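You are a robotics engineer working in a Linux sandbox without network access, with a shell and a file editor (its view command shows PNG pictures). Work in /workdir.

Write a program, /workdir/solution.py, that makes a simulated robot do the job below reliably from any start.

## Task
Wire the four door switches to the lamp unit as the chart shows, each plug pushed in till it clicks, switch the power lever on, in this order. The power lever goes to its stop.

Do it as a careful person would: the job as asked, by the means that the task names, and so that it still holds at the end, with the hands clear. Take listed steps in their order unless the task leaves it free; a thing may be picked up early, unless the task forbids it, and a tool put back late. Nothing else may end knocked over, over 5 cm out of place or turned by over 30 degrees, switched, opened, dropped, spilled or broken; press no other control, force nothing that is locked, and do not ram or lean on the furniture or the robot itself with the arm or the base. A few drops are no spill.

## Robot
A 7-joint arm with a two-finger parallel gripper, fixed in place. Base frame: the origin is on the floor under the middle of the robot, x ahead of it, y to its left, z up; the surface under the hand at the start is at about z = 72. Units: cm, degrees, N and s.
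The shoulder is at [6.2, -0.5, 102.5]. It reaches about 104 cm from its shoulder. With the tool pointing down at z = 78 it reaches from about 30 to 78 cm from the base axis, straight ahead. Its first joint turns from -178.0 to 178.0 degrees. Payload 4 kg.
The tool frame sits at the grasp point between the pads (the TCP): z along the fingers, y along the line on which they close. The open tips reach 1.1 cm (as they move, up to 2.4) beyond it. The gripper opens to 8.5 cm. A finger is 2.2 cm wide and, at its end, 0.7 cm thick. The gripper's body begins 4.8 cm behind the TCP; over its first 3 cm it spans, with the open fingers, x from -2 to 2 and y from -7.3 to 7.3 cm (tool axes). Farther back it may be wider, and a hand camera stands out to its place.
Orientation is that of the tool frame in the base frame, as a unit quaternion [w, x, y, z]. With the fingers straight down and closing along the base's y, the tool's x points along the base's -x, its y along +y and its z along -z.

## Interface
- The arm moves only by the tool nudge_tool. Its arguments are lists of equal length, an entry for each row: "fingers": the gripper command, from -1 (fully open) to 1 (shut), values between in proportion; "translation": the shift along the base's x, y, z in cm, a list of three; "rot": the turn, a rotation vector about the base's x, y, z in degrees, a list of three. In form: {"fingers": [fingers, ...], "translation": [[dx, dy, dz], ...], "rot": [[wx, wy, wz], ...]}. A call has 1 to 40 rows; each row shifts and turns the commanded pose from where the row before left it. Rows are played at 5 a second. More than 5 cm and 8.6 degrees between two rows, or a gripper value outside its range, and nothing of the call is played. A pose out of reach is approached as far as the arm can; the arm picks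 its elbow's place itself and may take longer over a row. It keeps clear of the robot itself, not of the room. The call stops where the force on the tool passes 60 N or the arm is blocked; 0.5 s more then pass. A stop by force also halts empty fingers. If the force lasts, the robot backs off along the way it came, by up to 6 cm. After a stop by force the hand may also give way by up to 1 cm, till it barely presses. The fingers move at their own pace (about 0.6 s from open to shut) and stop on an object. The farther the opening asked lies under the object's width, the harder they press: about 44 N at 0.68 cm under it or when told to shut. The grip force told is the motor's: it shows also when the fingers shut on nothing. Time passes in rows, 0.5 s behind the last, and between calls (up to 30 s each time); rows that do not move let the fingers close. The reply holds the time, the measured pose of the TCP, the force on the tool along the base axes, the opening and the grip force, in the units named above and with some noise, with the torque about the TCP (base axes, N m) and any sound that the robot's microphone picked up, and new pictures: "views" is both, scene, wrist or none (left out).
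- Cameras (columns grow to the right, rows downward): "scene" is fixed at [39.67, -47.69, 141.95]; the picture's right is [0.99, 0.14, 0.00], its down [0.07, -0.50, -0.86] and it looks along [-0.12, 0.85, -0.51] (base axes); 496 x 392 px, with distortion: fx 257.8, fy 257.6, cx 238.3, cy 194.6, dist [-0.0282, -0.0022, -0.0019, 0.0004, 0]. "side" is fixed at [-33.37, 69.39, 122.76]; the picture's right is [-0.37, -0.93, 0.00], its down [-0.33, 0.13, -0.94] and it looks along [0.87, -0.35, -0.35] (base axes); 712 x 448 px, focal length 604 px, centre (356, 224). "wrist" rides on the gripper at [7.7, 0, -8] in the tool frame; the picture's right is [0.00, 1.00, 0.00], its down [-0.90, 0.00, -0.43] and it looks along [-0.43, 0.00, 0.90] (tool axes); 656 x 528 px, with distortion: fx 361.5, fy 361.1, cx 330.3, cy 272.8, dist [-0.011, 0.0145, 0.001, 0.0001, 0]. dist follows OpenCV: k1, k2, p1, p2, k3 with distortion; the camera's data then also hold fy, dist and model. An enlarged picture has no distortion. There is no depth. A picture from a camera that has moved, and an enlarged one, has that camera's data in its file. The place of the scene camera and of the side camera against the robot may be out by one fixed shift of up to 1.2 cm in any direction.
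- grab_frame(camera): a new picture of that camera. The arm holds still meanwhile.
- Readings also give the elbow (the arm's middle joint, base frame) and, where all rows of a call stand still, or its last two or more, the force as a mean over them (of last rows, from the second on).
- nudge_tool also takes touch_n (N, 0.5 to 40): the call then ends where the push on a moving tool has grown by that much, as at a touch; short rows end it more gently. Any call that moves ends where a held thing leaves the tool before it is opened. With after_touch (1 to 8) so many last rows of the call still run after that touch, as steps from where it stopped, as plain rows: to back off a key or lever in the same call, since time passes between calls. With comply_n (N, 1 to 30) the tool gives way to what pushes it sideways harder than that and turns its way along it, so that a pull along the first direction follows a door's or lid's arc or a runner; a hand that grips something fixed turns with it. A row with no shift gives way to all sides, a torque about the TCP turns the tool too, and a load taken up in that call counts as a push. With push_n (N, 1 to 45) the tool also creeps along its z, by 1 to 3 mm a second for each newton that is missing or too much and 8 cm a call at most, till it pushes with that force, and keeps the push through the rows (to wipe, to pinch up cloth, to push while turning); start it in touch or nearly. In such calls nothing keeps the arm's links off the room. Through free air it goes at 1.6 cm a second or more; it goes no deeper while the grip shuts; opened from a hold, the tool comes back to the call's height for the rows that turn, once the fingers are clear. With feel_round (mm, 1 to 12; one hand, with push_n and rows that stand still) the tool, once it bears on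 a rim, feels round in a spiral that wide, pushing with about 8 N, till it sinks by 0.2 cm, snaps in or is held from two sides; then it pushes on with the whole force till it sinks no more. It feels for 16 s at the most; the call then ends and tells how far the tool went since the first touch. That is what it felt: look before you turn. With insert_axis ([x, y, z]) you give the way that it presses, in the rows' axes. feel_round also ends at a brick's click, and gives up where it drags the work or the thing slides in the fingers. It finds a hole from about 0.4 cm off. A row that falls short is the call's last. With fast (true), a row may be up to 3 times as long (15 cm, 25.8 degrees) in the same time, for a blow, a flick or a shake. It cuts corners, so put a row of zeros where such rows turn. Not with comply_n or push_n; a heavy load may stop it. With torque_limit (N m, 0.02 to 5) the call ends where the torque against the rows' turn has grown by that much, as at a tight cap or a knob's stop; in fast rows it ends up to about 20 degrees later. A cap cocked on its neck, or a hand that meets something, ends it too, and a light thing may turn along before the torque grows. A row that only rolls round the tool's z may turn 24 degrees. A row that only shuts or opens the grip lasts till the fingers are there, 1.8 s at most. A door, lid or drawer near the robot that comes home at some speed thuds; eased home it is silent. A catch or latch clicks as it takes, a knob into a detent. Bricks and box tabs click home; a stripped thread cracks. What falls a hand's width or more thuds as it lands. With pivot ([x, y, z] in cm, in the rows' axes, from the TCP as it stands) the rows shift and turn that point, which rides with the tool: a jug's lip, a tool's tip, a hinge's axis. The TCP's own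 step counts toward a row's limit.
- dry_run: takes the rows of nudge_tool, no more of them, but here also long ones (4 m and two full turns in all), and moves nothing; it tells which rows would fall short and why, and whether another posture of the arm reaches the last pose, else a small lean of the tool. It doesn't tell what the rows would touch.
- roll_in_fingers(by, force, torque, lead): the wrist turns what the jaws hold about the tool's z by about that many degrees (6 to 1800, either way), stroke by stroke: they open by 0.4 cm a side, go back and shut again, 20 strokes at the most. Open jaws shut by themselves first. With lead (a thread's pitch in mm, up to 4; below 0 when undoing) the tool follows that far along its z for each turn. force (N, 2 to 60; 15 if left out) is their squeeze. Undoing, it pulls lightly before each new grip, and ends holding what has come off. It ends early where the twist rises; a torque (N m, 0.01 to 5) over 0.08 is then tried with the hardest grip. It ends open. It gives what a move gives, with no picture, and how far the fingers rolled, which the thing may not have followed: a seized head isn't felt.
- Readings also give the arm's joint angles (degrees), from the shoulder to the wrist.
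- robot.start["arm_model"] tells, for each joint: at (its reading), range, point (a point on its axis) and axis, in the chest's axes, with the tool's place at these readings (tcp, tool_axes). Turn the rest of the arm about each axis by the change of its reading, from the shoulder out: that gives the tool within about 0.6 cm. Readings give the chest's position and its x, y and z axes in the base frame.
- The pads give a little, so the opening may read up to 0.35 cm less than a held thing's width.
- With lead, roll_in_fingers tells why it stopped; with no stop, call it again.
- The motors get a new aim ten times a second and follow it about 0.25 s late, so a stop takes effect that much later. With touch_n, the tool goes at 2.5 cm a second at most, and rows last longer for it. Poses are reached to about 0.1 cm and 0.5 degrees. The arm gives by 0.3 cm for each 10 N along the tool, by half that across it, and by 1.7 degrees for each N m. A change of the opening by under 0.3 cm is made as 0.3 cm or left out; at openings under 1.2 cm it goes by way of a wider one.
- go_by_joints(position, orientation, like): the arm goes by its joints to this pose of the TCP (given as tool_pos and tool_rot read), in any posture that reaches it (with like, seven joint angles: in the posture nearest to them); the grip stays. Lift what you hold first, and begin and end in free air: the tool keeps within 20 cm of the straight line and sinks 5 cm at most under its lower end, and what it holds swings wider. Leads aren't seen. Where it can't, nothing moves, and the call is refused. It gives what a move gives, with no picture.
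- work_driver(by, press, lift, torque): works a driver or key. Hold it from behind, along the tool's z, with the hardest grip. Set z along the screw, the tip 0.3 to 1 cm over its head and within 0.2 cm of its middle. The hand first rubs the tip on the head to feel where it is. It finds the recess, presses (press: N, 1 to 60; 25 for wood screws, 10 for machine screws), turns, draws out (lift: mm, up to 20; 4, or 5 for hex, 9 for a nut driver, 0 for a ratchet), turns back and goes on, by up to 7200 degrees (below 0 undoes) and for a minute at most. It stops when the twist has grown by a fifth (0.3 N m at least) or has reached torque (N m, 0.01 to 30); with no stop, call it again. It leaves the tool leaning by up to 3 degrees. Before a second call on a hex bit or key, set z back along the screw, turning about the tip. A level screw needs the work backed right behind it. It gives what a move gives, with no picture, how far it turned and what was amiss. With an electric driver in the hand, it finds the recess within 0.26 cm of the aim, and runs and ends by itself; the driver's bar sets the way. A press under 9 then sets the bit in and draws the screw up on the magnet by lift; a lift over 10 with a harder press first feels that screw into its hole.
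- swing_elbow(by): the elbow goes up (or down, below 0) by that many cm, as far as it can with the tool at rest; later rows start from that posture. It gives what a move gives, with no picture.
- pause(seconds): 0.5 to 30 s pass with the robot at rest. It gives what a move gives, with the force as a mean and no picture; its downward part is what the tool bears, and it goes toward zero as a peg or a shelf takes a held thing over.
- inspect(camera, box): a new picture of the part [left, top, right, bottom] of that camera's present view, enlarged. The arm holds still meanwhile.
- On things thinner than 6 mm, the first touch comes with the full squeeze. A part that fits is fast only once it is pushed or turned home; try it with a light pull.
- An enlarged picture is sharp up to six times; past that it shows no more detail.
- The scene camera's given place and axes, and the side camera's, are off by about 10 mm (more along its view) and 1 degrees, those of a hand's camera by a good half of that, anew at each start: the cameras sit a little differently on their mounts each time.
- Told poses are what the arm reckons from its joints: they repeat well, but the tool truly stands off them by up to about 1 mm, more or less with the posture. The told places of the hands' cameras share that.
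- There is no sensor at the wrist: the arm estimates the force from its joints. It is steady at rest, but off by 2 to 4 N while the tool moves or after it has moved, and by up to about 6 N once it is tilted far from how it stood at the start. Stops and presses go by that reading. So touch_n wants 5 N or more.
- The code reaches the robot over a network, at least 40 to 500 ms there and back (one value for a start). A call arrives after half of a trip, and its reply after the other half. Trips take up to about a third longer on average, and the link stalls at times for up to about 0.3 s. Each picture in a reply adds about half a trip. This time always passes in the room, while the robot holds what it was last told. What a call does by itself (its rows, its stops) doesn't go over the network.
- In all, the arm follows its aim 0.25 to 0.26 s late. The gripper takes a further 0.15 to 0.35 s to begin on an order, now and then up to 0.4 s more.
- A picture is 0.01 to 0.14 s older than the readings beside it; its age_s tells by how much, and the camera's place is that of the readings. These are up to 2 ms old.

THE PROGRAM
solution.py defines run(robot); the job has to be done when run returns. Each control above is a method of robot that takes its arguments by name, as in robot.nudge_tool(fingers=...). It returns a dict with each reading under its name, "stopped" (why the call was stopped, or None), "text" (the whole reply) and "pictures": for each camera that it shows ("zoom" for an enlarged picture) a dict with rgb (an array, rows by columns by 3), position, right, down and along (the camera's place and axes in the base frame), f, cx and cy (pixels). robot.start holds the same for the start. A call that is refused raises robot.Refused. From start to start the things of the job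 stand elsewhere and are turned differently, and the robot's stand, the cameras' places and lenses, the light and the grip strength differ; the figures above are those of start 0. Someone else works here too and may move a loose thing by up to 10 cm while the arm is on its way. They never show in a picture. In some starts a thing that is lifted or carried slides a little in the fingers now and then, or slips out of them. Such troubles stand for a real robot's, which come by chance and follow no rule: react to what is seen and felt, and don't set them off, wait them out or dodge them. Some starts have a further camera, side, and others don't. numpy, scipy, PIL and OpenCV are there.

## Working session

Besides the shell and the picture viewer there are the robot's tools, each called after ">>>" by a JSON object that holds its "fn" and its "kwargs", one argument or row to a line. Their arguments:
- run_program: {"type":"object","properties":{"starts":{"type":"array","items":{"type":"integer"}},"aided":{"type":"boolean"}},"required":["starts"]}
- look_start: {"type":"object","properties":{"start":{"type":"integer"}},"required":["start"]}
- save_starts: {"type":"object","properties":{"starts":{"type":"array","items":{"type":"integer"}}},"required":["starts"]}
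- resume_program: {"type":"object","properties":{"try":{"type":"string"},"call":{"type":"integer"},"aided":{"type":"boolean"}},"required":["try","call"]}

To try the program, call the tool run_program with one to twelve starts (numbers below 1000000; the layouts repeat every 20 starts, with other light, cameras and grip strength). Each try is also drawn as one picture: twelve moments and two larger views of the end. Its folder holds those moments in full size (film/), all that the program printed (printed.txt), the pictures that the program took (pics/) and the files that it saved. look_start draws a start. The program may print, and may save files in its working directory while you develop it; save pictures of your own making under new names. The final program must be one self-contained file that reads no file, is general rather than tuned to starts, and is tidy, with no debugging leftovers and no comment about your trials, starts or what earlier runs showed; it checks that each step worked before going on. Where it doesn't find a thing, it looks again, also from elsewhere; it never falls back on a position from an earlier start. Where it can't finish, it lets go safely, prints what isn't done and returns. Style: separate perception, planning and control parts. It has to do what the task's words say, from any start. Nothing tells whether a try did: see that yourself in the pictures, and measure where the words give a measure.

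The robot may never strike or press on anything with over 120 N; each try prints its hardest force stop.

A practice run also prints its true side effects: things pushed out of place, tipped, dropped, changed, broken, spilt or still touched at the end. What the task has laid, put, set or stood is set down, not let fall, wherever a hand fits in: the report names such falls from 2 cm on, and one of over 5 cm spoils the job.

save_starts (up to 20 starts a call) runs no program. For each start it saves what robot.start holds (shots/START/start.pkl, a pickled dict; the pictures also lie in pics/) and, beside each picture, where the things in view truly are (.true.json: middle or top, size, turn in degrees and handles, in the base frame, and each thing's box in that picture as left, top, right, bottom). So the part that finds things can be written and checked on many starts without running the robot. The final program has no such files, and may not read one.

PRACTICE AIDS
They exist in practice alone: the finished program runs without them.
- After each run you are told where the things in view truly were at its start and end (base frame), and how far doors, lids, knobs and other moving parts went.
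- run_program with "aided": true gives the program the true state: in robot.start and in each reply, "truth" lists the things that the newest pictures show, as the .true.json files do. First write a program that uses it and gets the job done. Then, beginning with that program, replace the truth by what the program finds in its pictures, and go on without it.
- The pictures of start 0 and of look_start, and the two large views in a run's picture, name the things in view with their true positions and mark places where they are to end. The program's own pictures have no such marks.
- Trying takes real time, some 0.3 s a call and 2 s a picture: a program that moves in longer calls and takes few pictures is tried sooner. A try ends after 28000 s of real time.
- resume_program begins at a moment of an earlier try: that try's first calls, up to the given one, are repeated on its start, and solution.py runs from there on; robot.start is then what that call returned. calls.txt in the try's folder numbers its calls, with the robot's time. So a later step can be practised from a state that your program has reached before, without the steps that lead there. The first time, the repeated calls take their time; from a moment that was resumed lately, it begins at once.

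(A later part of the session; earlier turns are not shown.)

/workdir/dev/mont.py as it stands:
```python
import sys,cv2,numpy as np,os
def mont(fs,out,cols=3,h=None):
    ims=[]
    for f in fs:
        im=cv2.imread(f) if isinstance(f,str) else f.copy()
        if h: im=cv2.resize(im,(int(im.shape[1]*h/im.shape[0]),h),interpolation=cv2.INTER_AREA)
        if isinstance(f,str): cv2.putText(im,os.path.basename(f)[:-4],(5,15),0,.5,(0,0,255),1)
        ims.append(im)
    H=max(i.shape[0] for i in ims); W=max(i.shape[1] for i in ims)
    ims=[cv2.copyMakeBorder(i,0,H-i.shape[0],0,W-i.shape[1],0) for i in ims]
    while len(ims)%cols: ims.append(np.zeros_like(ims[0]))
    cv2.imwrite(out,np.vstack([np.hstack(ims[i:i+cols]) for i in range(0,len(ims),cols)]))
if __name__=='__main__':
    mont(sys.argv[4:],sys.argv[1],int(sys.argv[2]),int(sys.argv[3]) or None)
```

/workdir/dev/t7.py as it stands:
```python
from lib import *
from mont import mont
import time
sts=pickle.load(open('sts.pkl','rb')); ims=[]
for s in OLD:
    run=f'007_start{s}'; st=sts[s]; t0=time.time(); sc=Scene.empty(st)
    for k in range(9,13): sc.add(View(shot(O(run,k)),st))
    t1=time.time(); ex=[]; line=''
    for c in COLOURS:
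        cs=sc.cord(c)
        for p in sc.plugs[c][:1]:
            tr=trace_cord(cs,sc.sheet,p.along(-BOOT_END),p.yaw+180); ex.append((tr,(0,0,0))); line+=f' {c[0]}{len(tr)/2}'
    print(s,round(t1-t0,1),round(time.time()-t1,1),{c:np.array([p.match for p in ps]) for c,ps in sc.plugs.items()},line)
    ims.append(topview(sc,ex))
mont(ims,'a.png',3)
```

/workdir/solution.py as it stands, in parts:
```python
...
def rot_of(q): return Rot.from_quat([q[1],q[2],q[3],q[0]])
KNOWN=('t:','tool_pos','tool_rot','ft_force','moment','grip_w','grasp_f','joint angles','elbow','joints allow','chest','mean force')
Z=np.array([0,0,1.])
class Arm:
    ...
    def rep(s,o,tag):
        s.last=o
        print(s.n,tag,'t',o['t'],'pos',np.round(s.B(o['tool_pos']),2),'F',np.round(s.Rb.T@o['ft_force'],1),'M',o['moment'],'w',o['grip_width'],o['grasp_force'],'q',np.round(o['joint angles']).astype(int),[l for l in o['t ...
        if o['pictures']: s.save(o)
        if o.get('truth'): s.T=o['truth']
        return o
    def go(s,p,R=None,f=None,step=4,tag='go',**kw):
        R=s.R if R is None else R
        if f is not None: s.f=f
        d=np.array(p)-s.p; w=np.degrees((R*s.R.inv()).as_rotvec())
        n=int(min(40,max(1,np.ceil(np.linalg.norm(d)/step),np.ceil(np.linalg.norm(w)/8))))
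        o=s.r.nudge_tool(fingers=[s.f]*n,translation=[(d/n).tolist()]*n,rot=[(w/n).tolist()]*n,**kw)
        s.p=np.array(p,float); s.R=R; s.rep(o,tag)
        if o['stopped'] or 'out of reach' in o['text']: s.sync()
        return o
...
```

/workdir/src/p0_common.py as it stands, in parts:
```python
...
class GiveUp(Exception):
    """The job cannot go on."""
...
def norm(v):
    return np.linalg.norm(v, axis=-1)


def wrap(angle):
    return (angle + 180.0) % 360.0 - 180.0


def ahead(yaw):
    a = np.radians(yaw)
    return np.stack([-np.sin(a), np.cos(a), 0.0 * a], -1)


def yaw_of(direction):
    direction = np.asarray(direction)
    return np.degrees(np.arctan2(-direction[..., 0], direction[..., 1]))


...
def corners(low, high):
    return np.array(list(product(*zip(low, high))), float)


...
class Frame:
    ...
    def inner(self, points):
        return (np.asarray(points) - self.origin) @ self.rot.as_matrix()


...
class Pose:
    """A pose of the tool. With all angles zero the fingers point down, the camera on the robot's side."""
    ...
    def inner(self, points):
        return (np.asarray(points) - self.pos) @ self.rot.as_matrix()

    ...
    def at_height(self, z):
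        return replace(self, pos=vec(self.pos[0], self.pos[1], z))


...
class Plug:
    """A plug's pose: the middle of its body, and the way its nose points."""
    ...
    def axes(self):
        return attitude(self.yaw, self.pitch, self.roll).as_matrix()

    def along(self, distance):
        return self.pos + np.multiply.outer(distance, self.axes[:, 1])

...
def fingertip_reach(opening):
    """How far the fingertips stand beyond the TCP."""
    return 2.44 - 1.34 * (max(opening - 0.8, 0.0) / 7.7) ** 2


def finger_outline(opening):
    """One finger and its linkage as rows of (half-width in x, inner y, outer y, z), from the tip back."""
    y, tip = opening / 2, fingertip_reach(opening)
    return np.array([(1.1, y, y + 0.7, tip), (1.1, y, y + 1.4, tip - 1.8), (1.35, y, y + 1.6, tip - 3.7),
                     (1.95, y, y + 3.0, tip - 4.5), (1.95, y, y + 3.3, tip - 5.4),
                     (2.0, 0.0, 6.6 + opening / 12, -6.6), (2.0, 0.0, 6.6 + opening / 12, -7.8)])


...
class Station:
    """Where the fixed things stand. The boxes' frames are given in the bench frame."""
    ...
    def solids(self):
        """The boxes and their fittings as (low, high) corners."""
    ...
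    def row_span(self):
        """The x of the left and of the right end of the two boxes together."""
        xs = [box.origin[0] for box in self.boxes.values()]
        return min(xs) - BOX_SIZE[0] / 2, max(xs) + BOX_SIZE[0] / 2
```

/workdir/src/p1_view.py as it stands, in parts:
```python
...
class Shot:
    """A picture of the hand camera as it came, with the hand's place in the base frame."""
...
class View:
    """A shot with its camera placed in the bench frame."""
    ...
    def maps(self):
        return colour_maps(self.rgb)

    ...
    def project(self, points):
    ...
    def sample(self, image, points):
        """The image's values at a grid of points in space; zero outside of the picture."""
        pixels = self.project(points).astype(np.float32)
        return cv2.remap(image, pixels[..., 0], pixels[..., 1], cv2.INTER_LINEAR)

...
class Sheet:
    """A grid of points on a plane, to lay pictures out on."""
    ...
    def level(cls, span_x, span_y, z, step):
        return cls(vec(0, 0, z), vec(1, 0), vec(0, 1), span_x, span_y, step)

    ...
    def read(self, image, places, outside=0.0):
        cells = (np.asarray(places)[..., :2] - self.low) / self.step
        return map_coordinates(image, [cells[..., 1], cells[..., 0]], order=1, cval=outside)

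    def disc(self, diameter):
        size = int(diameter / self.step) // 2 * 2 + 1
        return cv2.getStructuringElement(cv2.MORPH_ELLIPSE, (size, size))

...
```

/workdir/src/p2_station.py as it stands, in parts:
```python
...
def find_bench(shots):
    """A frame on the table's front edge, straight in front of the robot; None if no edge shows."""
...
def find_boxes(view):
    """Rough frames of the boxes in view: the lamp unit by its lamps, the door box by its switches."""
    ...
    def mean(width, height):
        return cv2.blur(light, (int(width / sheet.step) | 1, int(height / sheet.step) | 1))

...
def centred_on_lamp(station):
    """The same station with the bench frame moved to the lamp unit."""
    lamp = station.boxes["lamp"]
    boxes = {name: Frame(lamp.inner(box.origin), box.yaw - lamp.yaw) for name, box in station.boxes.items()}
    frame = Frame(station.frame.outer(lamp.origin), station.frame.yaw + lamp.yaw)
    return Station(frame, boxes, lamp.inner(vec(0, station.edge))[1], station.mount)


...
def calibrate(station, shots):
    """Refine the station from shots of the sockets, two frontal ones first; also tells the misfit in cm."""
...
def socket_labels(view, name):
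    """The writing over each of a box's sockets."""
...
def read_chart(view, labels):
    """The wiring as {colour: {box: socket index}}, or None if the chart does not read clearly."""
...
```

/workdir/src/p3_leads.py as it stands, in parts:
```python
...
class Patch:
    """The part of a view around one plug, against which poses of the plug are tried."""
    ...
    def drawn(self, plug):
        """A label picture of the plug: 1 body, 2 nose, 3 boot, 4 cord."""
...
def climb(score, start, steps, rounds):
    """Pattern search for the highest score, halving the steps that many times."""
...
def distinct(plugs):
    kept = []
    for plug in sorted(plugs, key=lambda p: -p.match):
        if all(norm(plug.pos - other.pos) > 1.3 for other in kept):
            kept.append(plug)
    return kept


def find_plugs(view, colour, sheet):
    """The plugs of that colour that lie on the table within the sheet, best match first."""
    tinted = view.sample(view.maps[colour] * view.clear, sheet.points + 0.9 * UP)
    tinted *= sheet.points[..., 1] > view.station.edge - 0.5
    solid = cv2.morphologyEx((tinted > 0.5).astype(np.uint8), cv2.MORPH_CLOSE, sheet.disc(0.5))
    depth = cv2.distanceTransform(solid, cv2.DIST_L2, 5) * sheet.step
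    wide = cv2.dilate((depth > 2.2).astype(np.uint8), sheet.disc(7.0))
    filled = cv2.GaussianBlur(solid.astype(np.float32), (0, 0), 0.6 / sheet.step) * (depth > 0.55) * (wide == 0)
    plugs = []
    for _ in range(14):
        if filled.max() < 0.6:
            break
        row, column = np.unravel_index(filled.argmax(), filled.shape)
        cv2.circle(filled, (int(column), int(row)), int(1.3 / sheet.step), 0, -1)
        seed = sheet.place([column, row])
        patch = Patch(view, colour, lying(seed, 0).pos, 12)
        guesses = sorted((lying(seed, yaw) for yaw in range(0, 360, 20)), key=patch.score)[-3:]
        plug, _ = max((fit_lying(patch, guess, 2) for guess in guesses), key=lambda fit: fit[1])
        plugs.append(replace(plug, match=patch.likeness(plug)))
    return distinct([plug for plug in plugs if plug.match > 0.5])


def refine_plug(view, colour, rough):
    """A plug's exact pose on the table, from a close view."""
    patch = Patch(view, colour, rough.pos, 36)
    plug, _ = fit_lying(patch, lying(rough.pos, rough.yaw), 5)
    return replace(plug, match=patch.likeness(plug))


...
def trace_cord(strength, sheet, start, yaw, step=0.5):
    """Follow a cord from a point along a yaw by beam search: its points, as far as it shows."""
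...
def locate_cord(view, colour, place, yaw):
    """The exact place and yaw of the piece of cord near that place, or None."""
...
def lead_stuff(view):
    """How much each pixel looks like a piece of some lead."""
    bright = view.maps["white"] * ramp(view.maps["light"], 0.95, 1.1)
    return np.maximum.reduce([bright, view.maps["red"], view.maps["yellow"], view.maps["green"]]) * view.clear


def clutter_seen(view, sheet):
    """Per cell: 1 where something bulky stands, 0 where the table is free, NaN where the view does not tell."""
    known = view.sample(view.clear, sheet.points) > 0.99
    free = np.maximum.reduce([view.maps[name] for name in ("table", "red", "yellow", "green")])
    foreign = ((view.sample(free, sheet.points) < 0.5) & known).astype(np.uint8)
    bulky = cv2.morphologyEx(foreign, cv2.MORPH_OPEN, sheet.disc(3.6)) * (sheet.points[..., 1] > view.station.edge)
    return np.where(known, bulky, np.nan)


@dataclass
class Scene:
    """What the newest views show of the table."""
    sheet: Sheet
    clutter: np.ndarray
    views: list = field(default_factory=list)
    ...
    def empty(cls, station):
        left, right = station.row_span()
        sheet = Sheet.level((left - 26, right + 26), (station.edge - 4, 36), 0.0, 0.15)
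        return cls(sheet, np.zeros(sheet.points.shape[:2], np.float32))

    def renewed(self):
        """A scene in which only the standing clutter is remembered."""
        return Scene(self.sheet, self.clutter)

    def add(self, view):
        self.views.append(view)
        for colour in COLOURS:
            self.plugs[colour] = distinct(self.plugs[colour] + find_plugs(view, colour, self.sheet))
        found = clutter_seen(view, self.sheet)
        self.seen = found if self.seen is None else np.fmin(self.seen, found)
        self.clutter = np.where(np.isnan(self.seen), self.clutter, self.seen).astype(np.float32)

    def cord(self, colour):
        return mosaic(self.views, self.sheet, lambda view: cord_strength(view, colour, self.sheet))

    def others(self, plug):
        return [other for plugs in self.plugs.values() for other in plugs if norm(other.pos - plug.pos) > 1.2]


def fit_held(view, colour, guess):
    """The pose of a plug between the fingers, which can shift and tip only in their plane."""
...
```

View /workdir/dev/a.png

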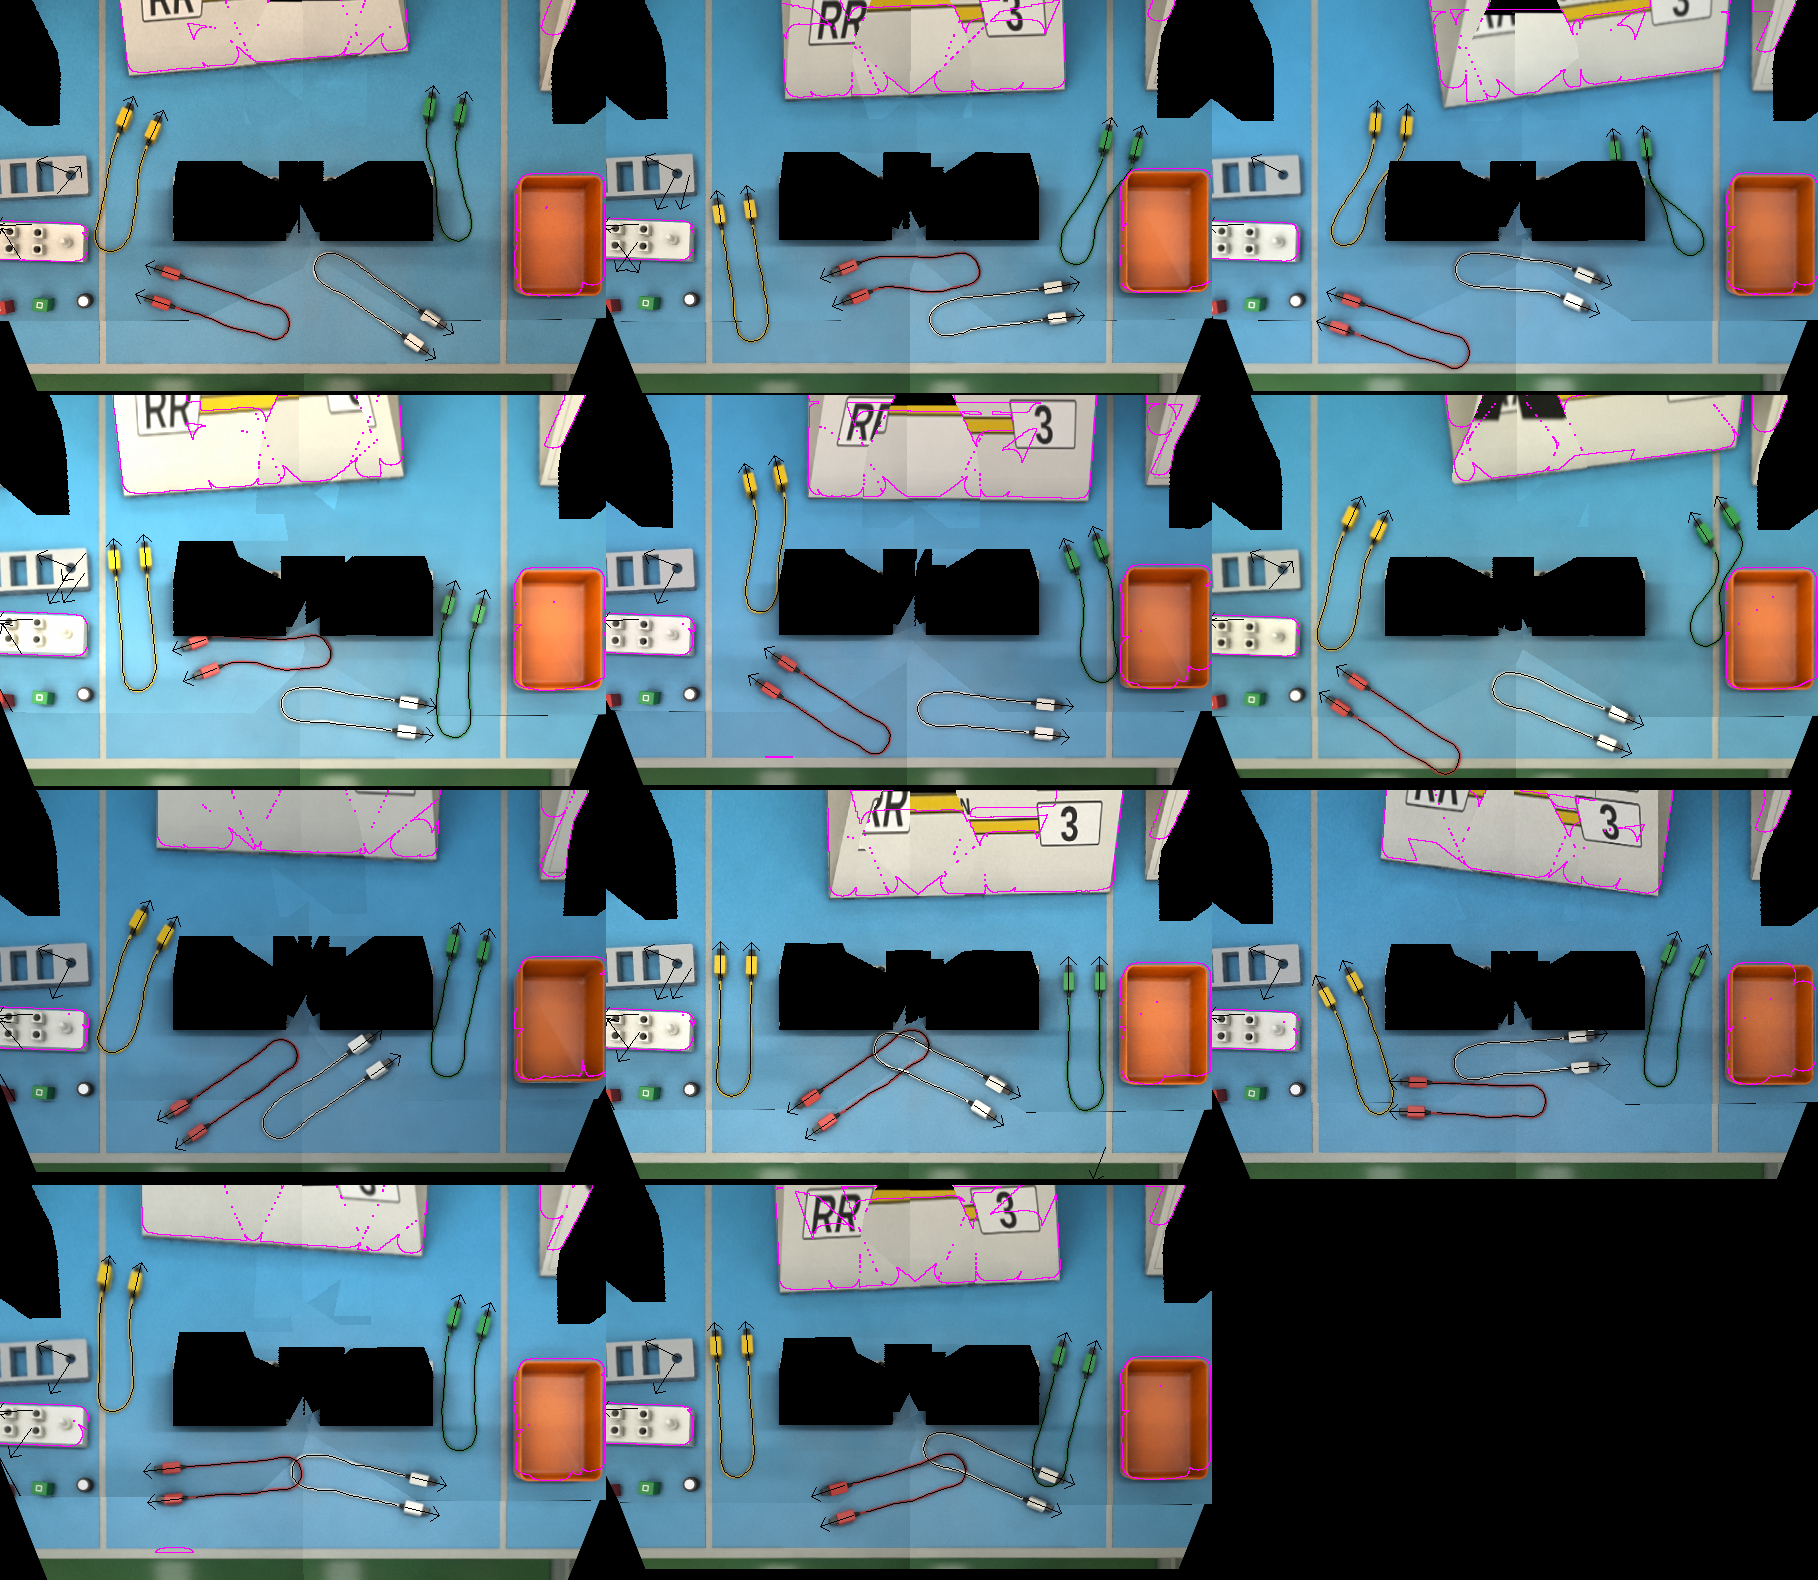

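```bash
cd /workdir/src; python3 - <<'E'
s=open('p3_leads.py').read()
i=s.index('def clutter_seen'); j=s.index('@dataclass\nclass Scene')
s=s[:i]+'''def clutter_seen(view, sheet):
    """Per cell: 1 where something bulky stands, 0 where the table is free, NaN where the view does not tell."""
    known = view.sample(view.clear, sheet.points) > 0.99
    free = np.maximum.reduce([view.maps[name] for name in ("table", "red", "yellow", "green")])
    free = (view.sample(free, sheet.points) > 0.5) & known
    _, labels, stats, _ = cv2.connectedComponentsWithStats(free.astype(np.uint8), connectivity=4)
    free &= stats[labels, cv2.CC_STAT_AREA] * sheet.step ** 2 > 9
    bulky = cv2.morphologyEx((known & ~free).astype(np.uint8), cv2.MORPH_OPEN, sheet.disc(3.8)) > 0
    doubtful = cv2.morphologyEx((~free).astype(np.uint8), cv2.MORPH_OPEN, sheet.disc(3.8)) > 0
    on_table = sheet.points[..., 1] > view.station.edge + 0.5
    return np.where(bulky, 1.0, np.where(doubtful | ~known, np.nan, 0.0)) * on_table


'''+s[j:]
s=s.replace('''        for colour in COLOURS:
            self.plugs[colour] = distinct(self.plugs[colour] + find_plugs(view, colour, self.sheet))
        found = clutter_seen(view, self.sheet)
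        self.seen = found if self.seen is None else np.fmin(self.seen, found)
        self.clutter = np.where(np.isnan(self.seen), self.clutter, self.seen).astype(np.float32)
''','''        found = clutter_seen(view, self.sheet)
        self.seen = found if self.seen is None else np.fmin(self.seen, found)
        self.clutter = np.where(np.isnan(self.seen), self.clutter, self.seen).astype(np.float32)
        free = cv2.dilate(self.clutter, self.sheet.disc(1.0)) < 0.5
        for colour in COLOURS:
            self.plugs[colour] = distinct(self.plugs[colour] + find_plugs(view, colour, self.sheet, free))
''')
s=s.replace('''def find_plugs(view, colour, sheet):
    """The plugs of that colour that lie on the table within the sheet, best match first."""
    tinted = view.sample(view.maps[colour] * view.clear, sheet.points + 0.9 * UP)
''','''def find_plugs(view, colour, sheet, free):
    """The plugs of that colour that lie on the sheet's free cells, best match first."""
    tinted = view.sample(view.maps[colour] * view.clear, sheet.points + 0.9 * UP) * free
''')
s=s.replace("if plug.match > 0.5])",'if plug.match > (0.6 if colour == "white" else 0.42)])')
s+='''def beside_plug(view, plug, opening):
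    """Whether a piece of some lead lies where the fingers will come down and close on the plug."""
    across = np.arange(BODY[0] / 2 + 0.4, opening / 2 + 0.8, 0.1)
    x, y = np.meshgrid(np.r_[-across, across], np.arange(-1.7, 1.0, 0.1))
    points = (plug.pos * FLAT + 0.3 * UP) + x[..., None] * plug.axes[:, 0] + y[..., None] * plug.axes[:, 1]
    return view.sample(lead_stuff(view), points).sum() * 0.01 > 0.12


def seated_depth(view, colour, socket, yaw):
    """How far the plug at a socket stands out from being home, and how well it shows there."""
    def plug(values):
        return Plug(socket - (BODY[1] / 2 + values[0]) * ahead(yaw) + values[1] * ahead(yaw - 90), yaw)

    patch = Patch(view, colour, plug([0, 0]).pos, 36, 1.0 - view.fingers.astype(np.float32))

    def shares(values):
        labels = patch.drawn(plug(values))
        return patch.tinted[labels == 1].mean(), patch.black[labels == 3].mean()

    values, _ = climb(lambda v: sum(shares(v)), [0.2, 0.0], [0.3, 0.1], 4)
    return values[0], min(shares(values))


def lever_lean(view):
    """How far to the right of its pivot the lever's red handle shows, or None."""
    sheet = Sheet.level((-3.5, 3.5), (LEVER_PIVOT[1] - 2, LEVER_PIVOT[1] + 2), FITTINGS_TOP - 0.6, 0.08)
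    red = view.sample(view.maps["red"], sheet.points)
    return np.average(sheet.points[..., 0], weights=red) if red.sum() * sheet.step ** 2 > 0.4 else None


'''
open('p3_leads.py','w').write(s)
E
cat > p4_plan.py <<'E'
# ======================================================================================
# Planning
# ======================================================================================

TRAVEL_Z = 15.0         # the TCP's height at which the empty hand clears all on the bench
CARRY_Z = 6.5           # a carried plug's height
LANE_Y = -11.0          # where plugs are carried along the fronts of the boxes
PAD_SETBACK = 0.35      # the pads' middle lies this far behind the middle of a plug's body
PINCH_OPENING = 1.7
WRIST_REACH = 70.0
YAW_LIMIT = 135.0


def reach_margin(station, pose):
    return WRIST_REACH - norm(station.frame.outer(pose.outer(vec(0, 0, -TOOL_LENGTH))) - SHOULDER)


def looking_at(station, target, distance, yaw=0.0, pitch=0.0):
    """The pose from which the hand camera looks at the target, leaning more if the arm is too short."""
    for lean in np.arange(pitch, 46.0, 5.0):
        pose = Pose(np.zeros(3), yaw, lean)
        pose = replace(pose, pos=target - pose.outer(CAMERA_PLACE + distance * CAMERA_AXIS))
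        if reach_margin(station, pose) > 1.0:
            break
    return pose


def calibration_poses(station):
    """Frontal views of each box first, then slanted ones, then one of both boxes."""
    fronts = [box.origin + SOCKET_Z * UP for box in sorted(station.boxes.values(), key=lambda b: b.origin[0])]
    poses = [looking_at(station, front, 23, 0, 10) for front in fronts]
    poses += [looking_at(station, fronts[side], 23, yaw, pitch)
              for side, yaw, pitch in ((1, -40, 30), (1, 40, 0), (0, 40, 30), (0, -40, 0))]
    return poses + [looking_at(station, np.mean(fronts, 0), 31, 0, 10)]


def overview_targets(station):
    left, right = station.row_span()
    return [vec(left + 3, -8), vec(right - 4, -8), vec(left - 5, 11), vec(right + 4, 11),
            vec((left + right) / 2, -8), vec((left + right) / 2, 15)]


def next_lead(colours, wiring, scene, station):
    """Leads in front of the boxes come first, so that later ones lie on top; then the shorter run."""
    def rank(colour):
        behind = any(plug.pos[1] > 0 for plug in scene.plugs[colour][:2])
        return behind, norm(np.subtract(*[station.socket(*place) for place in wiring[colour].items()]))

    return min(colours, key=rank)


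def choose_plug(plugs, places, station):
    """Which plug goes next, and to which (box, index), so that the cord does not cross itself."""
    if len(places) == 1 or len(plugs) == 1:
        return plugs[0], max(places, key=lambda place: norm(station.socket(*place) - plugs[0].pos))
    rightwards = ahead(np.mean([plug.yaw for plug in plugs]) - 90)
    pairs = zip(sorted(plugs, key=lambda plug: plug.pos @ rightwards),
                sorted(places, key=lambda place: station.socket(*place)[0]))
    return max(pairs, key=lambda pair: abs(station.socket(*pair[1])[0] - pair[0].pos[0]))


def hand_points(opening):
    """Points on the surface of the fingers, the gripper's body, the wrist and the camera (tool frame)."""
    outline = finger_outline(opening)
    levels = np.arange(outline[0, 3], outline[-1, 3], -0.4)
    half, outer = (np.interp(-levels, -outline[:, 3], outline[:, column]) for column in (0, 2))
    points = [np.stack([x * half, y * outer, levels], -1) for x, y in product((-1, 0, 1), (-1, -0.5, 0, 0.5, 1))]
    circle = ahead(np.arange(0, 360, 30))
    points += [circle * (3.9 if z > -13 else 4.9) + z * UP for z in np.arange(-7.8, -36, -2.0)]
    points += [corners((x, -2, -10.5), (x + 2, 2, -5.8)) for x in (3.7, 5.7, 7.7)]
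    return np.concatenate(points + [corners((-6.5, -2, -13), (-4, 2, -8))])


def box_distance(points, low, high):
    """Signed distance from points to a box with these corners, in as many dimensions as the points have."""
    size = points.shape[-1]
    beyond = np.maximum(low[:size] - points, points - high[:size])
    return norm(np.maximum(beyond, 0)) + np.minimum(beyond.max(-1), 0)


def plug_distance(points, middle, yaw):
    """Distance on the table from points to the axis of a lying plug."""
    offset, axis = (points - middle)[..., :2], ahead(yaw)[..., :2]
    return norm(offset - np.clip((offset * axis).sum(-1), -BODY[1] / 2, BODY[1] / 2 + 0.6)[..., None] * axis)


class Room:
    """What the hand must keep clear of: the boxes, the plugs in them, and the clutter."""
    LOW_CLUTTER = 4.6       # height taken for clutter near the boxes; farther back it is taken as tall
    TALL_FROM_Y = 18.0

    def __init__(self, station, scene, filled):
        self.station, self.scene = station, scene
        self.boxes = station.solids()
        self.solids = self.boxes + [(socket - vec(0.8, 4.5, SOCKET_Z), socket + vec(0.8, 0, 0.7))
                                    for socket in (station.socket(*place) for place in filled)]
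        tall = scene.sheet.points[..., 1] > self.TALL_FROM_Y
        self.low, self.tall = (
            np.minimum(cv2.distanceTransform((scene.clutter * part < 0.5).astype(np.uint8), cv2.DIST_L2, 5), 999)
            * scene.sheet.step for part in (~tall, tall))

    def clearance(self, pose, opening):
        points = pose.outer(hand_points(opening))
        low, tall = (self.scene.sheet.read(distances, points, 99.0) for distances in (self.low, self.tall))
        gaps = [box_distance(points, *solid) for solid in self.solids]
        gaps += [np.maximum(low, points[:, 2] - self.LOW_CLUTTER), np.maximum(tall, points[:, 2] - 28)]
        return np.min(gaps)

    def allows(self, pose, opening, margin=0.35):
        return (abs(pose.yaw) <= YAW_LIMIT and reach_margin(self.station, pose) > 0
                and reach_margin(self.station, pose.at_height(TRAVEL_Z)) > -1
                and self.clearance(pose, opening) > margin)

    def trouble(self, middles, yaws, neighbours):
        """Roughly by how many cm plugs lying like this would miss being easy to pick up."""
        def around(half, back, front):
            return np.stack([middles + (x * ahead(yaws - 90) + y * ahead(yaws))[..., :2]
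                             for x, y in product((-half, 0, half), (back, front))])

        def worst(gaps, wanted):
            return np.maximum(wanted - gaps.min(0), 0)

        hand, fingers = around(4.6, -2.5, 1.5), around(2.0, -1.3, 0.8)
        radius = norm(middles - self.station.frame.inner(SHOULDER)[:2])
        total = np.maximum(radius - 73, 0) + np.maximum(np.abs(wrap(yaws)) - 115, 0) / 10
        total = total + 3 * np.maximum(self.station.edge + 4 - middles[..., 1], 0)
        total = total + worst(np.min([box_distance(hand, *solid) for solid in self.solids], 0), 1.8)
        total = total + worst(self.scene.sheet.read(np.minimum(self.low, self.tall - 3), fingers), 2.5)
        return total + sum(1.5 * worst(plug_distance(fingers, *neighbour), 2.2) for neighbour in neighbours)


@dataclass(frozen=True)
class Grasp:
    pose: Pose
    opening: float


def fingers_on(point, yaw, pitch, tip_height):
    """The pose whose axis runs through the point, with the fingertips' lowest edge at that height."""
    lean = np.radians(pitch)
    height = tip_height + fingertip_reach(1.6) * np.cos(lean) + abs(np.sin(lean))
    return Pose(point * FLAT - ahead(yaw) * np.tan(lean) * (height - point[2]) + height * UP, yaw, pitch)


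def grasp_of(plug, pitch, opening, tip_height=0.15):
    return Grasp(fingers_on(plug.along(-PAD_SETBACK), plug.yaw, pitch, tip_height), opening)


def fingers_clear(pose, opening, plugs):
    """Whether the fingertips come down beside all of these plugs."""
    tips = pose.outer([(x, side * (opening / 2 + y), fingertip_reach(opening) - 0.5)
                       for x, y, side in product((-1.1, 0, 1.1), (0, 0.8), (-1, 1))])
    return all(plug_distance(tips, plug.pos, plug.yaw).min() > BODY[0] / 2 + 0.1 for plug in plugs)


def plan_grasp(room, plug):
    """A grasp from which the plug can go straight into a socket, or None."""
    for pitch, opening in product((10, 15, 5, 20, 25, 0), (3.0, 2.3)):
        grasp = grasp_of(plug, pitch, opening)
        if room.allows(grasp.pose, opening) and fingers_clear(grasp.pose, opening, room.scene.others(plug)):
            return grasp
    return None


def plan_pinch(room, point, yaw):
    """A pose for pinching the cord that runs through the point along that yaw, or None."""
    plugs = [plug for plugs in room.scene.plugs.values() for plug in plugs]
    headings = sorted((wrap(yaw), wrap(yaw + 180)), key=abs)
    for (pitch, skew), heading in product(((0, 0), (8, 0), (-8, 0), (15, 0), (8, 20), (8, -20), (22, 0),
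                                           (15, 25), (15, -25)), headings):
        lowest = point * FLAT + CORD_RADIUS * UP + np.clip(pitch / 25, -0.8, 0.8) * ahead(heading + skew)
        pose = fingers_on(lowest, heading + skew, pitch, 0.0)
        if room.allows(pose, PINCH_OPENING, 0.5) and fingers_clear(pose, PINCH_OPENING, plugs):
            return pose
    return None


def trailed(chain, pulls, solids):
    """Where a chain of points ends up when its first point is pulled straight by each of these shifts."""
    lengths = norm(np.diff(chain, axis=0))
    points = np.repeat(chain[:, None], len(pulls), 1)
    for share in np.linspace(0, 1, 17)[1:]:
        points[0] = chain[0] + share * pulls
        for index, length in enumerate(lengths, 1):
            link = points[index] - points[index - 1]
            moved = points[index - 1] + link * np.minimum(1, length / (norm(link) + 1e-9))[:, None]
            for low, high in solids:
                exits = np.c_[low[:2] - 0.5 - moved, high[:2] + 0.5 - moved]
                inside = np.flatnonzero((exits[:, :2] < 0).all(1) & (exits[:, 2:] > 0).all(1))
                way = np.abs(exits[inside]).argmin(1)
                moved[inside, way % 2] += exits[inside, way]
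            points[index] = moved
    return points


def dragged_plug(plug, cord, pulls, solids):
    """Middles and yaws of a plug after its cord, given from the plug outwards, is pulled at the far end."""
    chain = np.concatenate([cord[:0:-3], [plug.along(-BOOT_END), plug.along(1.2)]])[:, :2]
    hitch, tail = trailed(chain, pulls, solids)[-2:]
    yaws = yaw_of(tail - hitch)
    return hitch + BOOT_END * ahead(yaws)[:, :2], yaws


@dataclass(frozen=True)
class Drag:
    point: np.ndarray       # on the cord
    yaw: float              # of the cord there
    pull: np.ndarray


DRAG_LIFT = 1.8


def plan_drag(room, plug, cord, partner, anchor, tried):
    """The pull on the cord that best frees the plug. The cord's other end is a lying plug or a socket."""
    ways = np.array([length * ahead(yaw) for length in (4, 6, 9, 12, 16, 21) for yaw in range(0, 360, 20)])
    footprints = room.boxes[::2]
    standing = [(other.pos[:2], other.yaw) for other in room.scene.others(plug) if other is not partner]
    options = []
    for index in range(4, min(len(cord) - 2, 56), 3):
        point, yaw = cord[index], yaw_of(cord[index + 2] - cord[index - 2])
        pose = plan_pinch(room, point, yaw)
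        if pose is None:
            continue
        run = norm(np.diff(cord[:index + 1], axis=0)).sum()
        middles, yaws = dragged_plug(plug, cord[:index + 1], ways[:, :2], footprints)
        cost = 0.04 * norm(ways) + 0.06 * run + 1.5 * sum(norm(point - earlier) < 2.5 for earlier in tried)
        beside = []
        if partner is not None:
            beside = [dragged_plug(partner, cord[index:][::-1], ways[:, :2], footprints)]
            cost += 0.25 * room.trouble(*beside[0], [])
        if anchor is not None:
            cost += 99 * (norm((point + ways - anchor) * FLAT) > CORD_LENGTH - run)
        cost += room.trouble(middles, yaws, standing + beside) + 99 * (point[1] + ways[:, 1] < room.station.edge + 2)
        options += [(value, pose, Drag(point, yaw, way)) for value, way in zip(cost, ways) if value < 60]
    for _, pose, drag in sorted(options, key=lambda option: option[0])[:400]:
        shares = np.linspace(0, 1, int(norm(drag.pull) / 2.5) + 2)
        if all(room.allows(pose.moved(DRAG_LIFT * UP + share * drag.pull), 0.5, 0.5) for share in shares[::-1]):
            return drag
    return None


@dataclass(frozen=True)
class Hold:
    """How a plug sits in the hand: its middle in the tool frame, and the tool's pitch at which it is level."""
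    offset: np.ndarray
    pitch: float

    @classmethod
    def of(cls, pose, plug):
        return cls(pose.inner(plug.pos) * vec(1, 0, 1), pose.pitch - plug.pitch)

    def plug_at(self, pose):
        return Plug(pose.outer(self.offset), pose.yaw, pose.pitch - self.pitch, pose.roll)

    def pose_for(self, middle, yaw):
        pose = Pose(np.zeros(3), yaw, self.pitch)
        return replace(pose, pos=middle - pose.outer(self.offset))


def before_socket(station, place, hold, gap):
    """The pose that puts the held plug's nose this far in front of a socket."""
    yaw = station.boxes[place[0]].yaw
    return hold.pose_for(station.socket(*place) - (NOSE_TIP + gap) * ahead(yaw), yaw)


def carry_route(station, place, hold, plug):
    """Poses that take a held plug round the boxes to above the front of a socket, turning it on the way."""
    left, right = station.row_span()
    x, y = plug.pos[:2]
    goal = station.socket(*place)
    stops = [(x, y)]
    if y > -4:
        if left < x < right and y < 0:
            stops.append((x, LANE_Y))
        else:
            side = min(x, left - 5.5) if x < (left + right) / 2 else max(x, right + 5.5)
            stops += [(side, max(y, BOX_SIZE[1] + 5) if left - 2 < x < right + 2 else y), (side, LANE_Y)]
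    elif abs(x - goal[0]) > 6:
        stops.append((x + 3 * np.sign(goal[0] - x), min(y, LANE_Y)))
    stops += [(goal[0], LANE_Y if abs(x - goal[0]) > 6 else -8.0)]
    stops = np.array([vec(*stop, CARRY_Z) for stop in stops])
    done = np.r_[0, np.cumsum(norm(np.diff(stops, axis=0)) + 1e-3)]
    yaws = np.interp(done, [0, done[-1]], [plug.yaw, station.boxes[place[0]].yaw])
    return [hold.pose_for(stop, yaw) for stop, yaw in zip(stops, yaws)]


E
cat > p5_arm.py <<'E'
# ======================================================================================
# Control: the arm
# ======================================================================================

OPEN, SHUT = 8.5, 0.0


class Arm:
    """Moves the tool through poses of the bench frame and takes its pictures."""

    def __init__(self, robot):
        self.robot, self.station = robot, None
        self.reading = robot.start
        self.opening = OPEN
        self.last_shot = self.shot()
        self.elbow_side = -1

    @property
    def tool_rot(self):
        return Rot.from_quat(np.roll(self.reading["tool_rot"], -1))

    @property
    def pose(self):
        frame = self.station.frame
        yaw, roll, pitch = (frame.rot.inv() * self.tool_rot * FINGERS_DOWN.inv()).as_euler("ZYX", degrees=True)
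        return Pose(frame.inner(self.reading["tool_pos"]), yaw, pitch, roll)

    @property
    def width(self):
        return self.reading["grip_width"]

    @property
    def force(self):
        return self.station.frame.rot.inv().apply(self.reading.get("mean force", self.reading["ft_force"]))

    @property
    def stopped(self):
        return bool(self.reading["stopped"])

    def heard(self, sound):
        return any(sound in line for line in self.reading["text"].splitlines() if line.startswith("heard"))

    def is_at(self, pose, within=0.5):
        return norm(self.pose.pos - pose.pos) < within and (pose.rot * self.pose.rot.inv()).magnitude() < 0.05

    def shot(self, picture=None):
        picture = self.reading["pictures"]["wrist"] if picture is None else picture
        return Shot(picture, np.array(self.reading["tool_pos"], float), self.tool_rot, self.width)

    def rows(self, path, step, turn=8.0):
        """Rows of (shift, turn) in the base frame that lead from the present pose through the path."""
        rows, here, to_base = [], self.pose, self.station.frame.rot
        for goal in path:
            angles = np.array([[pose.yaw, pose.pitch, pose.roll] for pose in (here, goal)])
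            count = int(max(norm(goal.pos - here.pos) / step, norm(angles[1] - angles[0]) / turn * 1.1)) + 1
            way = [Pose(pos, *angle) for pos, angle in
                   zip(np.linspace(here.pos, goal.pos, count + 1), np.linspace(*angles, count + 1))]
            rows += [(to_base.apply(b.pos - a.pos), to_base.apply((b.rot * a.rot.inv()).as_rotvec(degrees=True)))
                     for a, b in zip(way, way[1:])]
            here = goal
        return rows

    def arguments(self, rows):
        return {"fingers": [1 - 2 * self.opening / OPEN] * len(rows),
                "translation": [shift.tolist() for shift, _ in rows], "rot": [turn.tolist() for _, turn in rows]}

    def play(self, rows, **options):
        for first in range(0, len(rows), 40):
            self.reading = self.robot.nudge_tool(**self.arguments(rows[first:first + 40]), **options)
            if self.stopped or "out of reach" in self.reading["text"]:
                break

    def move(self, *path, step=4.0, **options):
        self.play(self.rows(path, step), **options)

    def shift(self, by, step, **options):
        """Shift the commanded pose, whatever load the tool is under."""
        count = int(norm(by) / step) + 1
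        self.play([(self.station.frame.rot.apply(by) / count, np.zeros(3))] * count, **options)

    def rest(self, rows=1, **options):
        self.play([(np.zeros(3), np.zeros(3))] * rows, **options)

    def settle(self, pose):
        for _ in range(3):
            if not self.is_at(pose, 0.04):
                self.move(pose, step=1.0)

    def grip(self, opening):
        self.opening = opening
        self.rest(3)

    def look(self):
        self.rest(views="wrist")
        self.last_shot = self.shot()
        return View(self.last_shot, self.station)

    def look_closely(self, point_in_tool, zoom):
        """An enlarged view around a point that rides with the tool."""
        shot = self.last_shot
        view = View(shot, self.station)
        pixel = view.project(self.station.frame.inner(shot.tool_pos + shot.tool_rot.apply(point_in_tool)))
        half = view.size / zoom / 2
        pixel = np.clip(pixel, half, view.size - half)
        reply = self.robot.inspect(camera="wrist", box=[int(edge) for edge in (*(pixel - half), *(pixel + half))])
        return View(self.shot(reply["pictures"]["zoom"]), self.station)

    def take_posture(self, pose):
        """Go to a pose high over the bench with the wrist turned over, which leaves it room to turn both ways."""
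        frame = self.station.frame
        for side, shift in product((self.elbow_side, -self.elbow_side), (vec(0, 0), vec(0, -5, 5), vec(8, 3, 2))):
            place = frame.outer(pose.pos + shift)
            bearing = np.degrees(np.arctan2(place[1], place[0] - SHOULDER[0]))
            like = [bearing + 30 * side, 35, 55 * side, 80, 150 * side, -78, 20 * side]
            try:
                self.reading = self.robot.go_by_joints(
                    position=place.tolist(), orientation=np.roll((frame.rot * pose.rot).as_quat(), 1).tolist(), like=like)
            except self.robot.Refused:
                continue
            self.elbow_side = side
            return True
        return False

    def travel(self, goal, opening=OPEN):
        """Take the empty hand up, over and down to a pose; tells whether it got there."""
        for attempt in range(2):
            here = self.pose
            if here.pos[2] < TRAVEL_Z - 0.5:
                self.move(here.at_height(TRAVEL_Z), step=3.0)
            self.opening = opening
            self.move(goal.at_height(max(goal.pos[2], TRAVEL_Z)), goal)
            if self.is_at(goal):
                return True
            if attempt == 0:
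                self.change_elbow()
        return False

    def change_elbow(self):
        home = Pose(vec(self.station.frame.inner(SHOULDER)[0], self.station.edge + 8, 34))
        self.move(self.pose.at_height(max(self.pose.pos[2], 24)), home)
        self.elbow_side *= -1
        self.take_posture(home)


E
cat > p6_job.py <<'E'
# ======================================================================================
# Control: the job
# ======================================================================================

class Job:
    def __init__(self, robot):
        self.arm = Arm(robot)
        self.scene = None
        self.wiring = None
        self.filled = {}                # (box, index) -> colour
        self.last_seen = {}             # colour -> where its loose plugs last lay
        self.switched_on = False

    @property
    def station(self):
        return self.arm.station

    def room(self):
        return Room(self.station, self.scene, self.filled)

    def view_from(self, pose):
        self.arm.travel(pose)
        return self.arm.look()

    def open_places(self, colour):
        return [place for place in self.wiring[colour].items() if place not in self.filled]

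    # ---- finding out where things are

    def find_station(self):
        start = self.arm.robot.start
        frame = find_bench([self.arm.last_shot] + [self.arm.shot(picture) for picture in start["pictures"].values()])
        if frame is None:
            raise GiveUp("the bench was not found")
        self.arm.station = Station(frame)
        if not self.arm.take_posture(Pose(vec(0, 8, 36))):
            raise GiveUp("the arm found no posture for working at the bench")
        boxes = {}
        for x, y, z in ((0, 8, 36), (0, 14, 28), (-18, 10, 32), (18, 10, 32), (-32, 6, 36), (32, 6, 36)):
            boxes.update(find_boxes(self.view_from(Pose(vec(x, y, z)))))
            if len(boxes) == 2:
                self.arm.station = centred_on_lamp(Station(frame, boxes))
                return
        raise GiveUp("the lamp unit and the door switches were not found")

    def measure_sockets(self):
        """Calibrate on the sockets; returns the writing over each of them."""
        survey = self.arm.last_shot
        for _ in range(2):
            shots = [self.view_from(pose).shot for pose in calibration_poses(self.station)]
            self.arm.station, misfit = calibrate(self.station, shots + [survey])
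            if misfit < 0.08:
                names = sorted(self.station.boxes, key=lambda name: self.station.boxes[name].origin[0])
                return {name: socket_labels(View(shot, self.station), name) for name, shot in zip(names, shots)}
        raise GiveUp("the sockets could not be measured")

    def read_wiring(self, labels):
        middle = np.mean(self.station.row_span())
        for shift, distance in ((0, 52), (-12, 54), (12, 54), (0, 44), (-24, 54), (24, 54)):
            view = self.view_from(looking_at(self.station, vec(middle + shift, 34, 16), distance, 0, 40))
            self.wiring = read_chart(view, labels)
            if self.wiring:
                return
        raise GiveUp("the chart could not be read")

    def overview(self, target):
        self.scene.add(self.view_from(looking_at(self.station, target, 34, 0, -10)))

    def survey_table(self):
        self.scene = Scene.empty(self.station)
        for target in overview_targets(self.station)[:4]:
            self.overview(target)
        self.note_plugs()

    def note_plugs(self):
        self.last_seen.update({colour: np.mean([plug.pos for plug in plugs[:2]], 0)
                               for colour, plugs in self.scene.plugs.items() if plugs})

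    def loose_plugs(self, colour):
        """The plugs of that colour on the table, leaving out what is really a plug in its socket."""
        def in_socket(plug):
            sockets = [self.station.socket(*place) for place, owner in self.filled.items() if owner == colour]
            return any(norm(np.cross(socket - 1.3 * vec(0, 1) - view.pos, plug.pos - view.pos))
                       < 1.5 * norm(plug.pos - view.pos) for socket in sockets for view in self.scene.views)

        plugs = [plug for plug in self.scene.plugs[colour] if not in_socket(plug)]
        return plugs[:len(self.open_places(colour))]

    def search(self, colour):
        """Look afresh for the lead's loose plugs, from one place after another until all are seen."""
        self.scene = self.scene.renewed()
        near = self.last_seen.get(colour, np.zeros(3))
        for target in sorted(overview_targets(self.station), key=lambda target: norm(target - near)):
            self.overview(target)
            plugs = self.loose_plugs(colour)
            if len(plugs) == len(self.open_places(colour)) and plugs[-1].match > 0.5:
                break
        self.note_plugs()
        return plugs

    # ---- handling a lead

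    def lower_onto(self, pose):
        """Bring the fingertips down to a pose, gently for the last part; tells how far above it they stopped."""
        self.arm.move(pose.moved(6 * UP), step=3.0)
        self.arm.move(pose.moved(1.6 * UP), step=1.0, touch_n=12)
        if not self.arm.stopped:
            self.arm.move(pose, step=0.25, touch_n=7)
        return self.arm.pose.pos[2] - pose.pos[2]

    def let_go(self, opening):
        self.arm.grip(opening)
        self.arm.move(self.arm.pose.at_height(TRAVEL_Z), step=2.0)

    def pick(self, colour, plug, grasp):
        """Grip a lying plug after a close look. Returns the hold, or None if it is not in the hand."""
        arm = self.arm
        if not arm.travel(grasp.pose.at_height(TRAVEL_Z), grasp.opening):
            return None
        view = arm.look()
        seen = refine_plug(view, colour, plug)
        if seen.match < 0.6 or norm(seen.pos - plug.pos) > 1.2:
            return None
        tip_height = 0.55 if beside_plug(view, seen, grasp.opening) else 0.15
        grasp = grasp_of(seen, grasp.pose.pitch, grasp.opening, tip_height)
        if self.room().clearance(grasp.pose, grasp.opening) < 0.1:
            return None
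        short = self.lower_onto(grasp.pose)
        if short < 0.5:
            if arm.stopped:
                arm.shift(0.15 * UP, 0.2)
            arm.grip(SHUT)
            if abs(arm.width - BODY[0]) < 0.15:
                return Hold.of(arm.pose, seen)
        self.let_go(grasp.opening)
        return None

    def check_hold(self, colour, hold):
        """How the plug sits in the hand now, or None if it is no longer there."""
        if abs(self.arm.width - BODY[0]) > 0.2:
            return None
        pose = self.arm.pose
        plug = fit_held(self.arm.look_closely(hold.offset, 2.6), colour, hold.plug_at(pose))
        return Hold.of(pose, plug) if plug.match > 0.5 else None

    def push_home(self, place, hold):
        """Push the held plug into the socket; tells whether it clicked in."""
        arm, yaw = self.arm, self.station.boxes[place[0]].yaw
        inward = ahead(yaw)

        def depth():
            return (hold.plug_at(arm.pose).along(NOSE_TIP) - self.station.socket(*place)) @ inward

        arm.settle(before_socket(self.station, place, hold, 0.5))
        arm.shift(2.0 * inward, 0.12, touch_n=7)
        clicked = arm.heard("snap")
        if not clicked and depth() < 0.35:
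            arm.rest(4, push_n=24, feel_round=6, insert_axis=self.station.frame.rot.apply(inward).tolist())
            clicked = arm.heard("snap")
        if not clicked and depth() > 0.35:
            arm.shift((NOSE[1] + 0.7 - depth()) * inward, 0.12, touch_n=28)
            clicked = arm.heard("snap")
        return clicked and depth() > NOSE[1] - 0.35

    def unload(self):
        """Ease off until the tool no longer pushes."""
        self.arm.rest(2)
        self.arm.shift(np.clip(self.arm.force * 0.015, -0.5, 0.5), 0.15)

    def put_down(self, hold):
        arm = self.arm
        plug = hold.plug_at(arm.pose)
        above = hold.pose_for(vec(plug.pos[0], min(plug.pos[1], LANE_Y), CARRY_Z), plug.yaw)
        arm.move(above, step=1.0, touch_n=12)
        arm.move(arm.pose.moved(-(hold.plug_at(arm.pose).pos[2] - BODY[2] / 2) * UP), step=0.4, touch_n=7)
        self.let_go(2.8)

    def plug_in(self, colour, plug, place, grasp):
        arm = self.arm
        hold = self.pick(colour, plug, grasp)
        if hold is None:
            return False
        first = self.check_hold(colour, hold)
        route = carry_route(self.station, place, hold, hold.plug_at(arm.pose))
        arm.move(route[0], step=1.5)
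        arm.move(*route[1:], step=2.0, touch_n=15)
        second = self.check_hold(colour, hold)
        if first is None or second is None:
            self.let_go(2.8)
            return False
        hold = Hold(hold.offset + second.offset - first.offset, hold.pitch + second.pitch - first.pitch)
        for _ in range(2):
            ready = before_socket(self.station, place, hold, 1.0)
            arm.move(ready.moved(1.5 * UP), ready, step=1.0)
            if self.push_home(place, hold):
                self.unload()
                self.let_go(2.8)
                self.filled[place] = colour
                return True
            arm.shift(-2.0 * ahead(0), 0.3)
        self.put_down(hold)
        return False

    def drag(self, colour, drag):
        """Pinch the cord, pull it along just over the table and let it go."""
        arm, room = self.arm, self.room()
        pose = plan_pinch(room, drag.point, drag.yaw)
        if not arm.travel(pose.at_height(TRAVEL_Z), PINCH_OPENING):
            return
        found = locate_cord(arm.look(), colour, drag.point, drag.yaw)
        pose = found and plan_pinch(room, *found)
        if not pose:
            return
        arm.move(pose.at_height(TRAVEL_Z))
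        if self.lower_onto(pose.moved(-0.2 * UP)) < 0.7:
            arm.shift(0.12 * UP, 0.2)
            arm.grip(SHUT)
            if 0.08 < arm.width < 0.6:
                lifted = arm.pose.moved(DRAG_LIFT * UP)
                arm.move(lifted, lifted.moved(drag.pull), lifted.moved(drag.pull - (DRAG_LIFT - 0.6) * UP), step=1.2)
        self.let_go(PINCH_OPENING)

    def free(self, colour, plug, plugs, tried):
        partner = next((other for other in plugs if other is not plug), None)
        anchor = next((self.station.socket(*place) - BOOT_END * ahead(0) - BODY[1] / 2 * ahead(0)
                       for place, owner in self.filled.items() if owner == colour), None)
        self.overview(plug.along(-8) * FLAT)
        cord = trace_cord(self.scene.cord(colour), self.scene.sheet, plug.along(-BOOT_END), plug.yaw + 180)
        drag = plan_drag(self.room(), plug, cord, partner, anchor, tried)
        if drag is None:
            return
        tried.append(drag.point)
        self.drag(colour, drag)
        self.last_seen[colour] = plug.pos + drag.pull / 2

    def wire(self, colour):
        tried = []
        for _ in range(12):
            places = self.open_places(colour)
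            if not places:
                return
            plugs = self.search(colour)
            if not plugs:
                continue
            plug, place = choose_plug(plugs, places, self.station)
            grasp = plan_grasp(self.room(), plug)
            if grasp is None:
                self.free(colour, plug, plugs, tried)
            elif self.plug_in(colour, plug, place, grasp) and len(places) == 2:
                socket = self.station.socket(*place)
                slack = self.last_seen[colour] - socket
                self.last_seen[colour] = socket + slack * min(1.0, CORD_LENGTH / norm(slack))
        if self.open_places(colour):
            raise GiveUp(f"the {colour} lead could not be plugged in")

    def check_sockets(self):
        for name, box in self.station.boxes.items():
            view = self.view_from(looking_at(self.station, box.outer(vec(0, -2, SOCKET_Z)), 24, box.yaw, -10))
            for (owner, index), colour in list(self.filled.items()):
                if owner == name:
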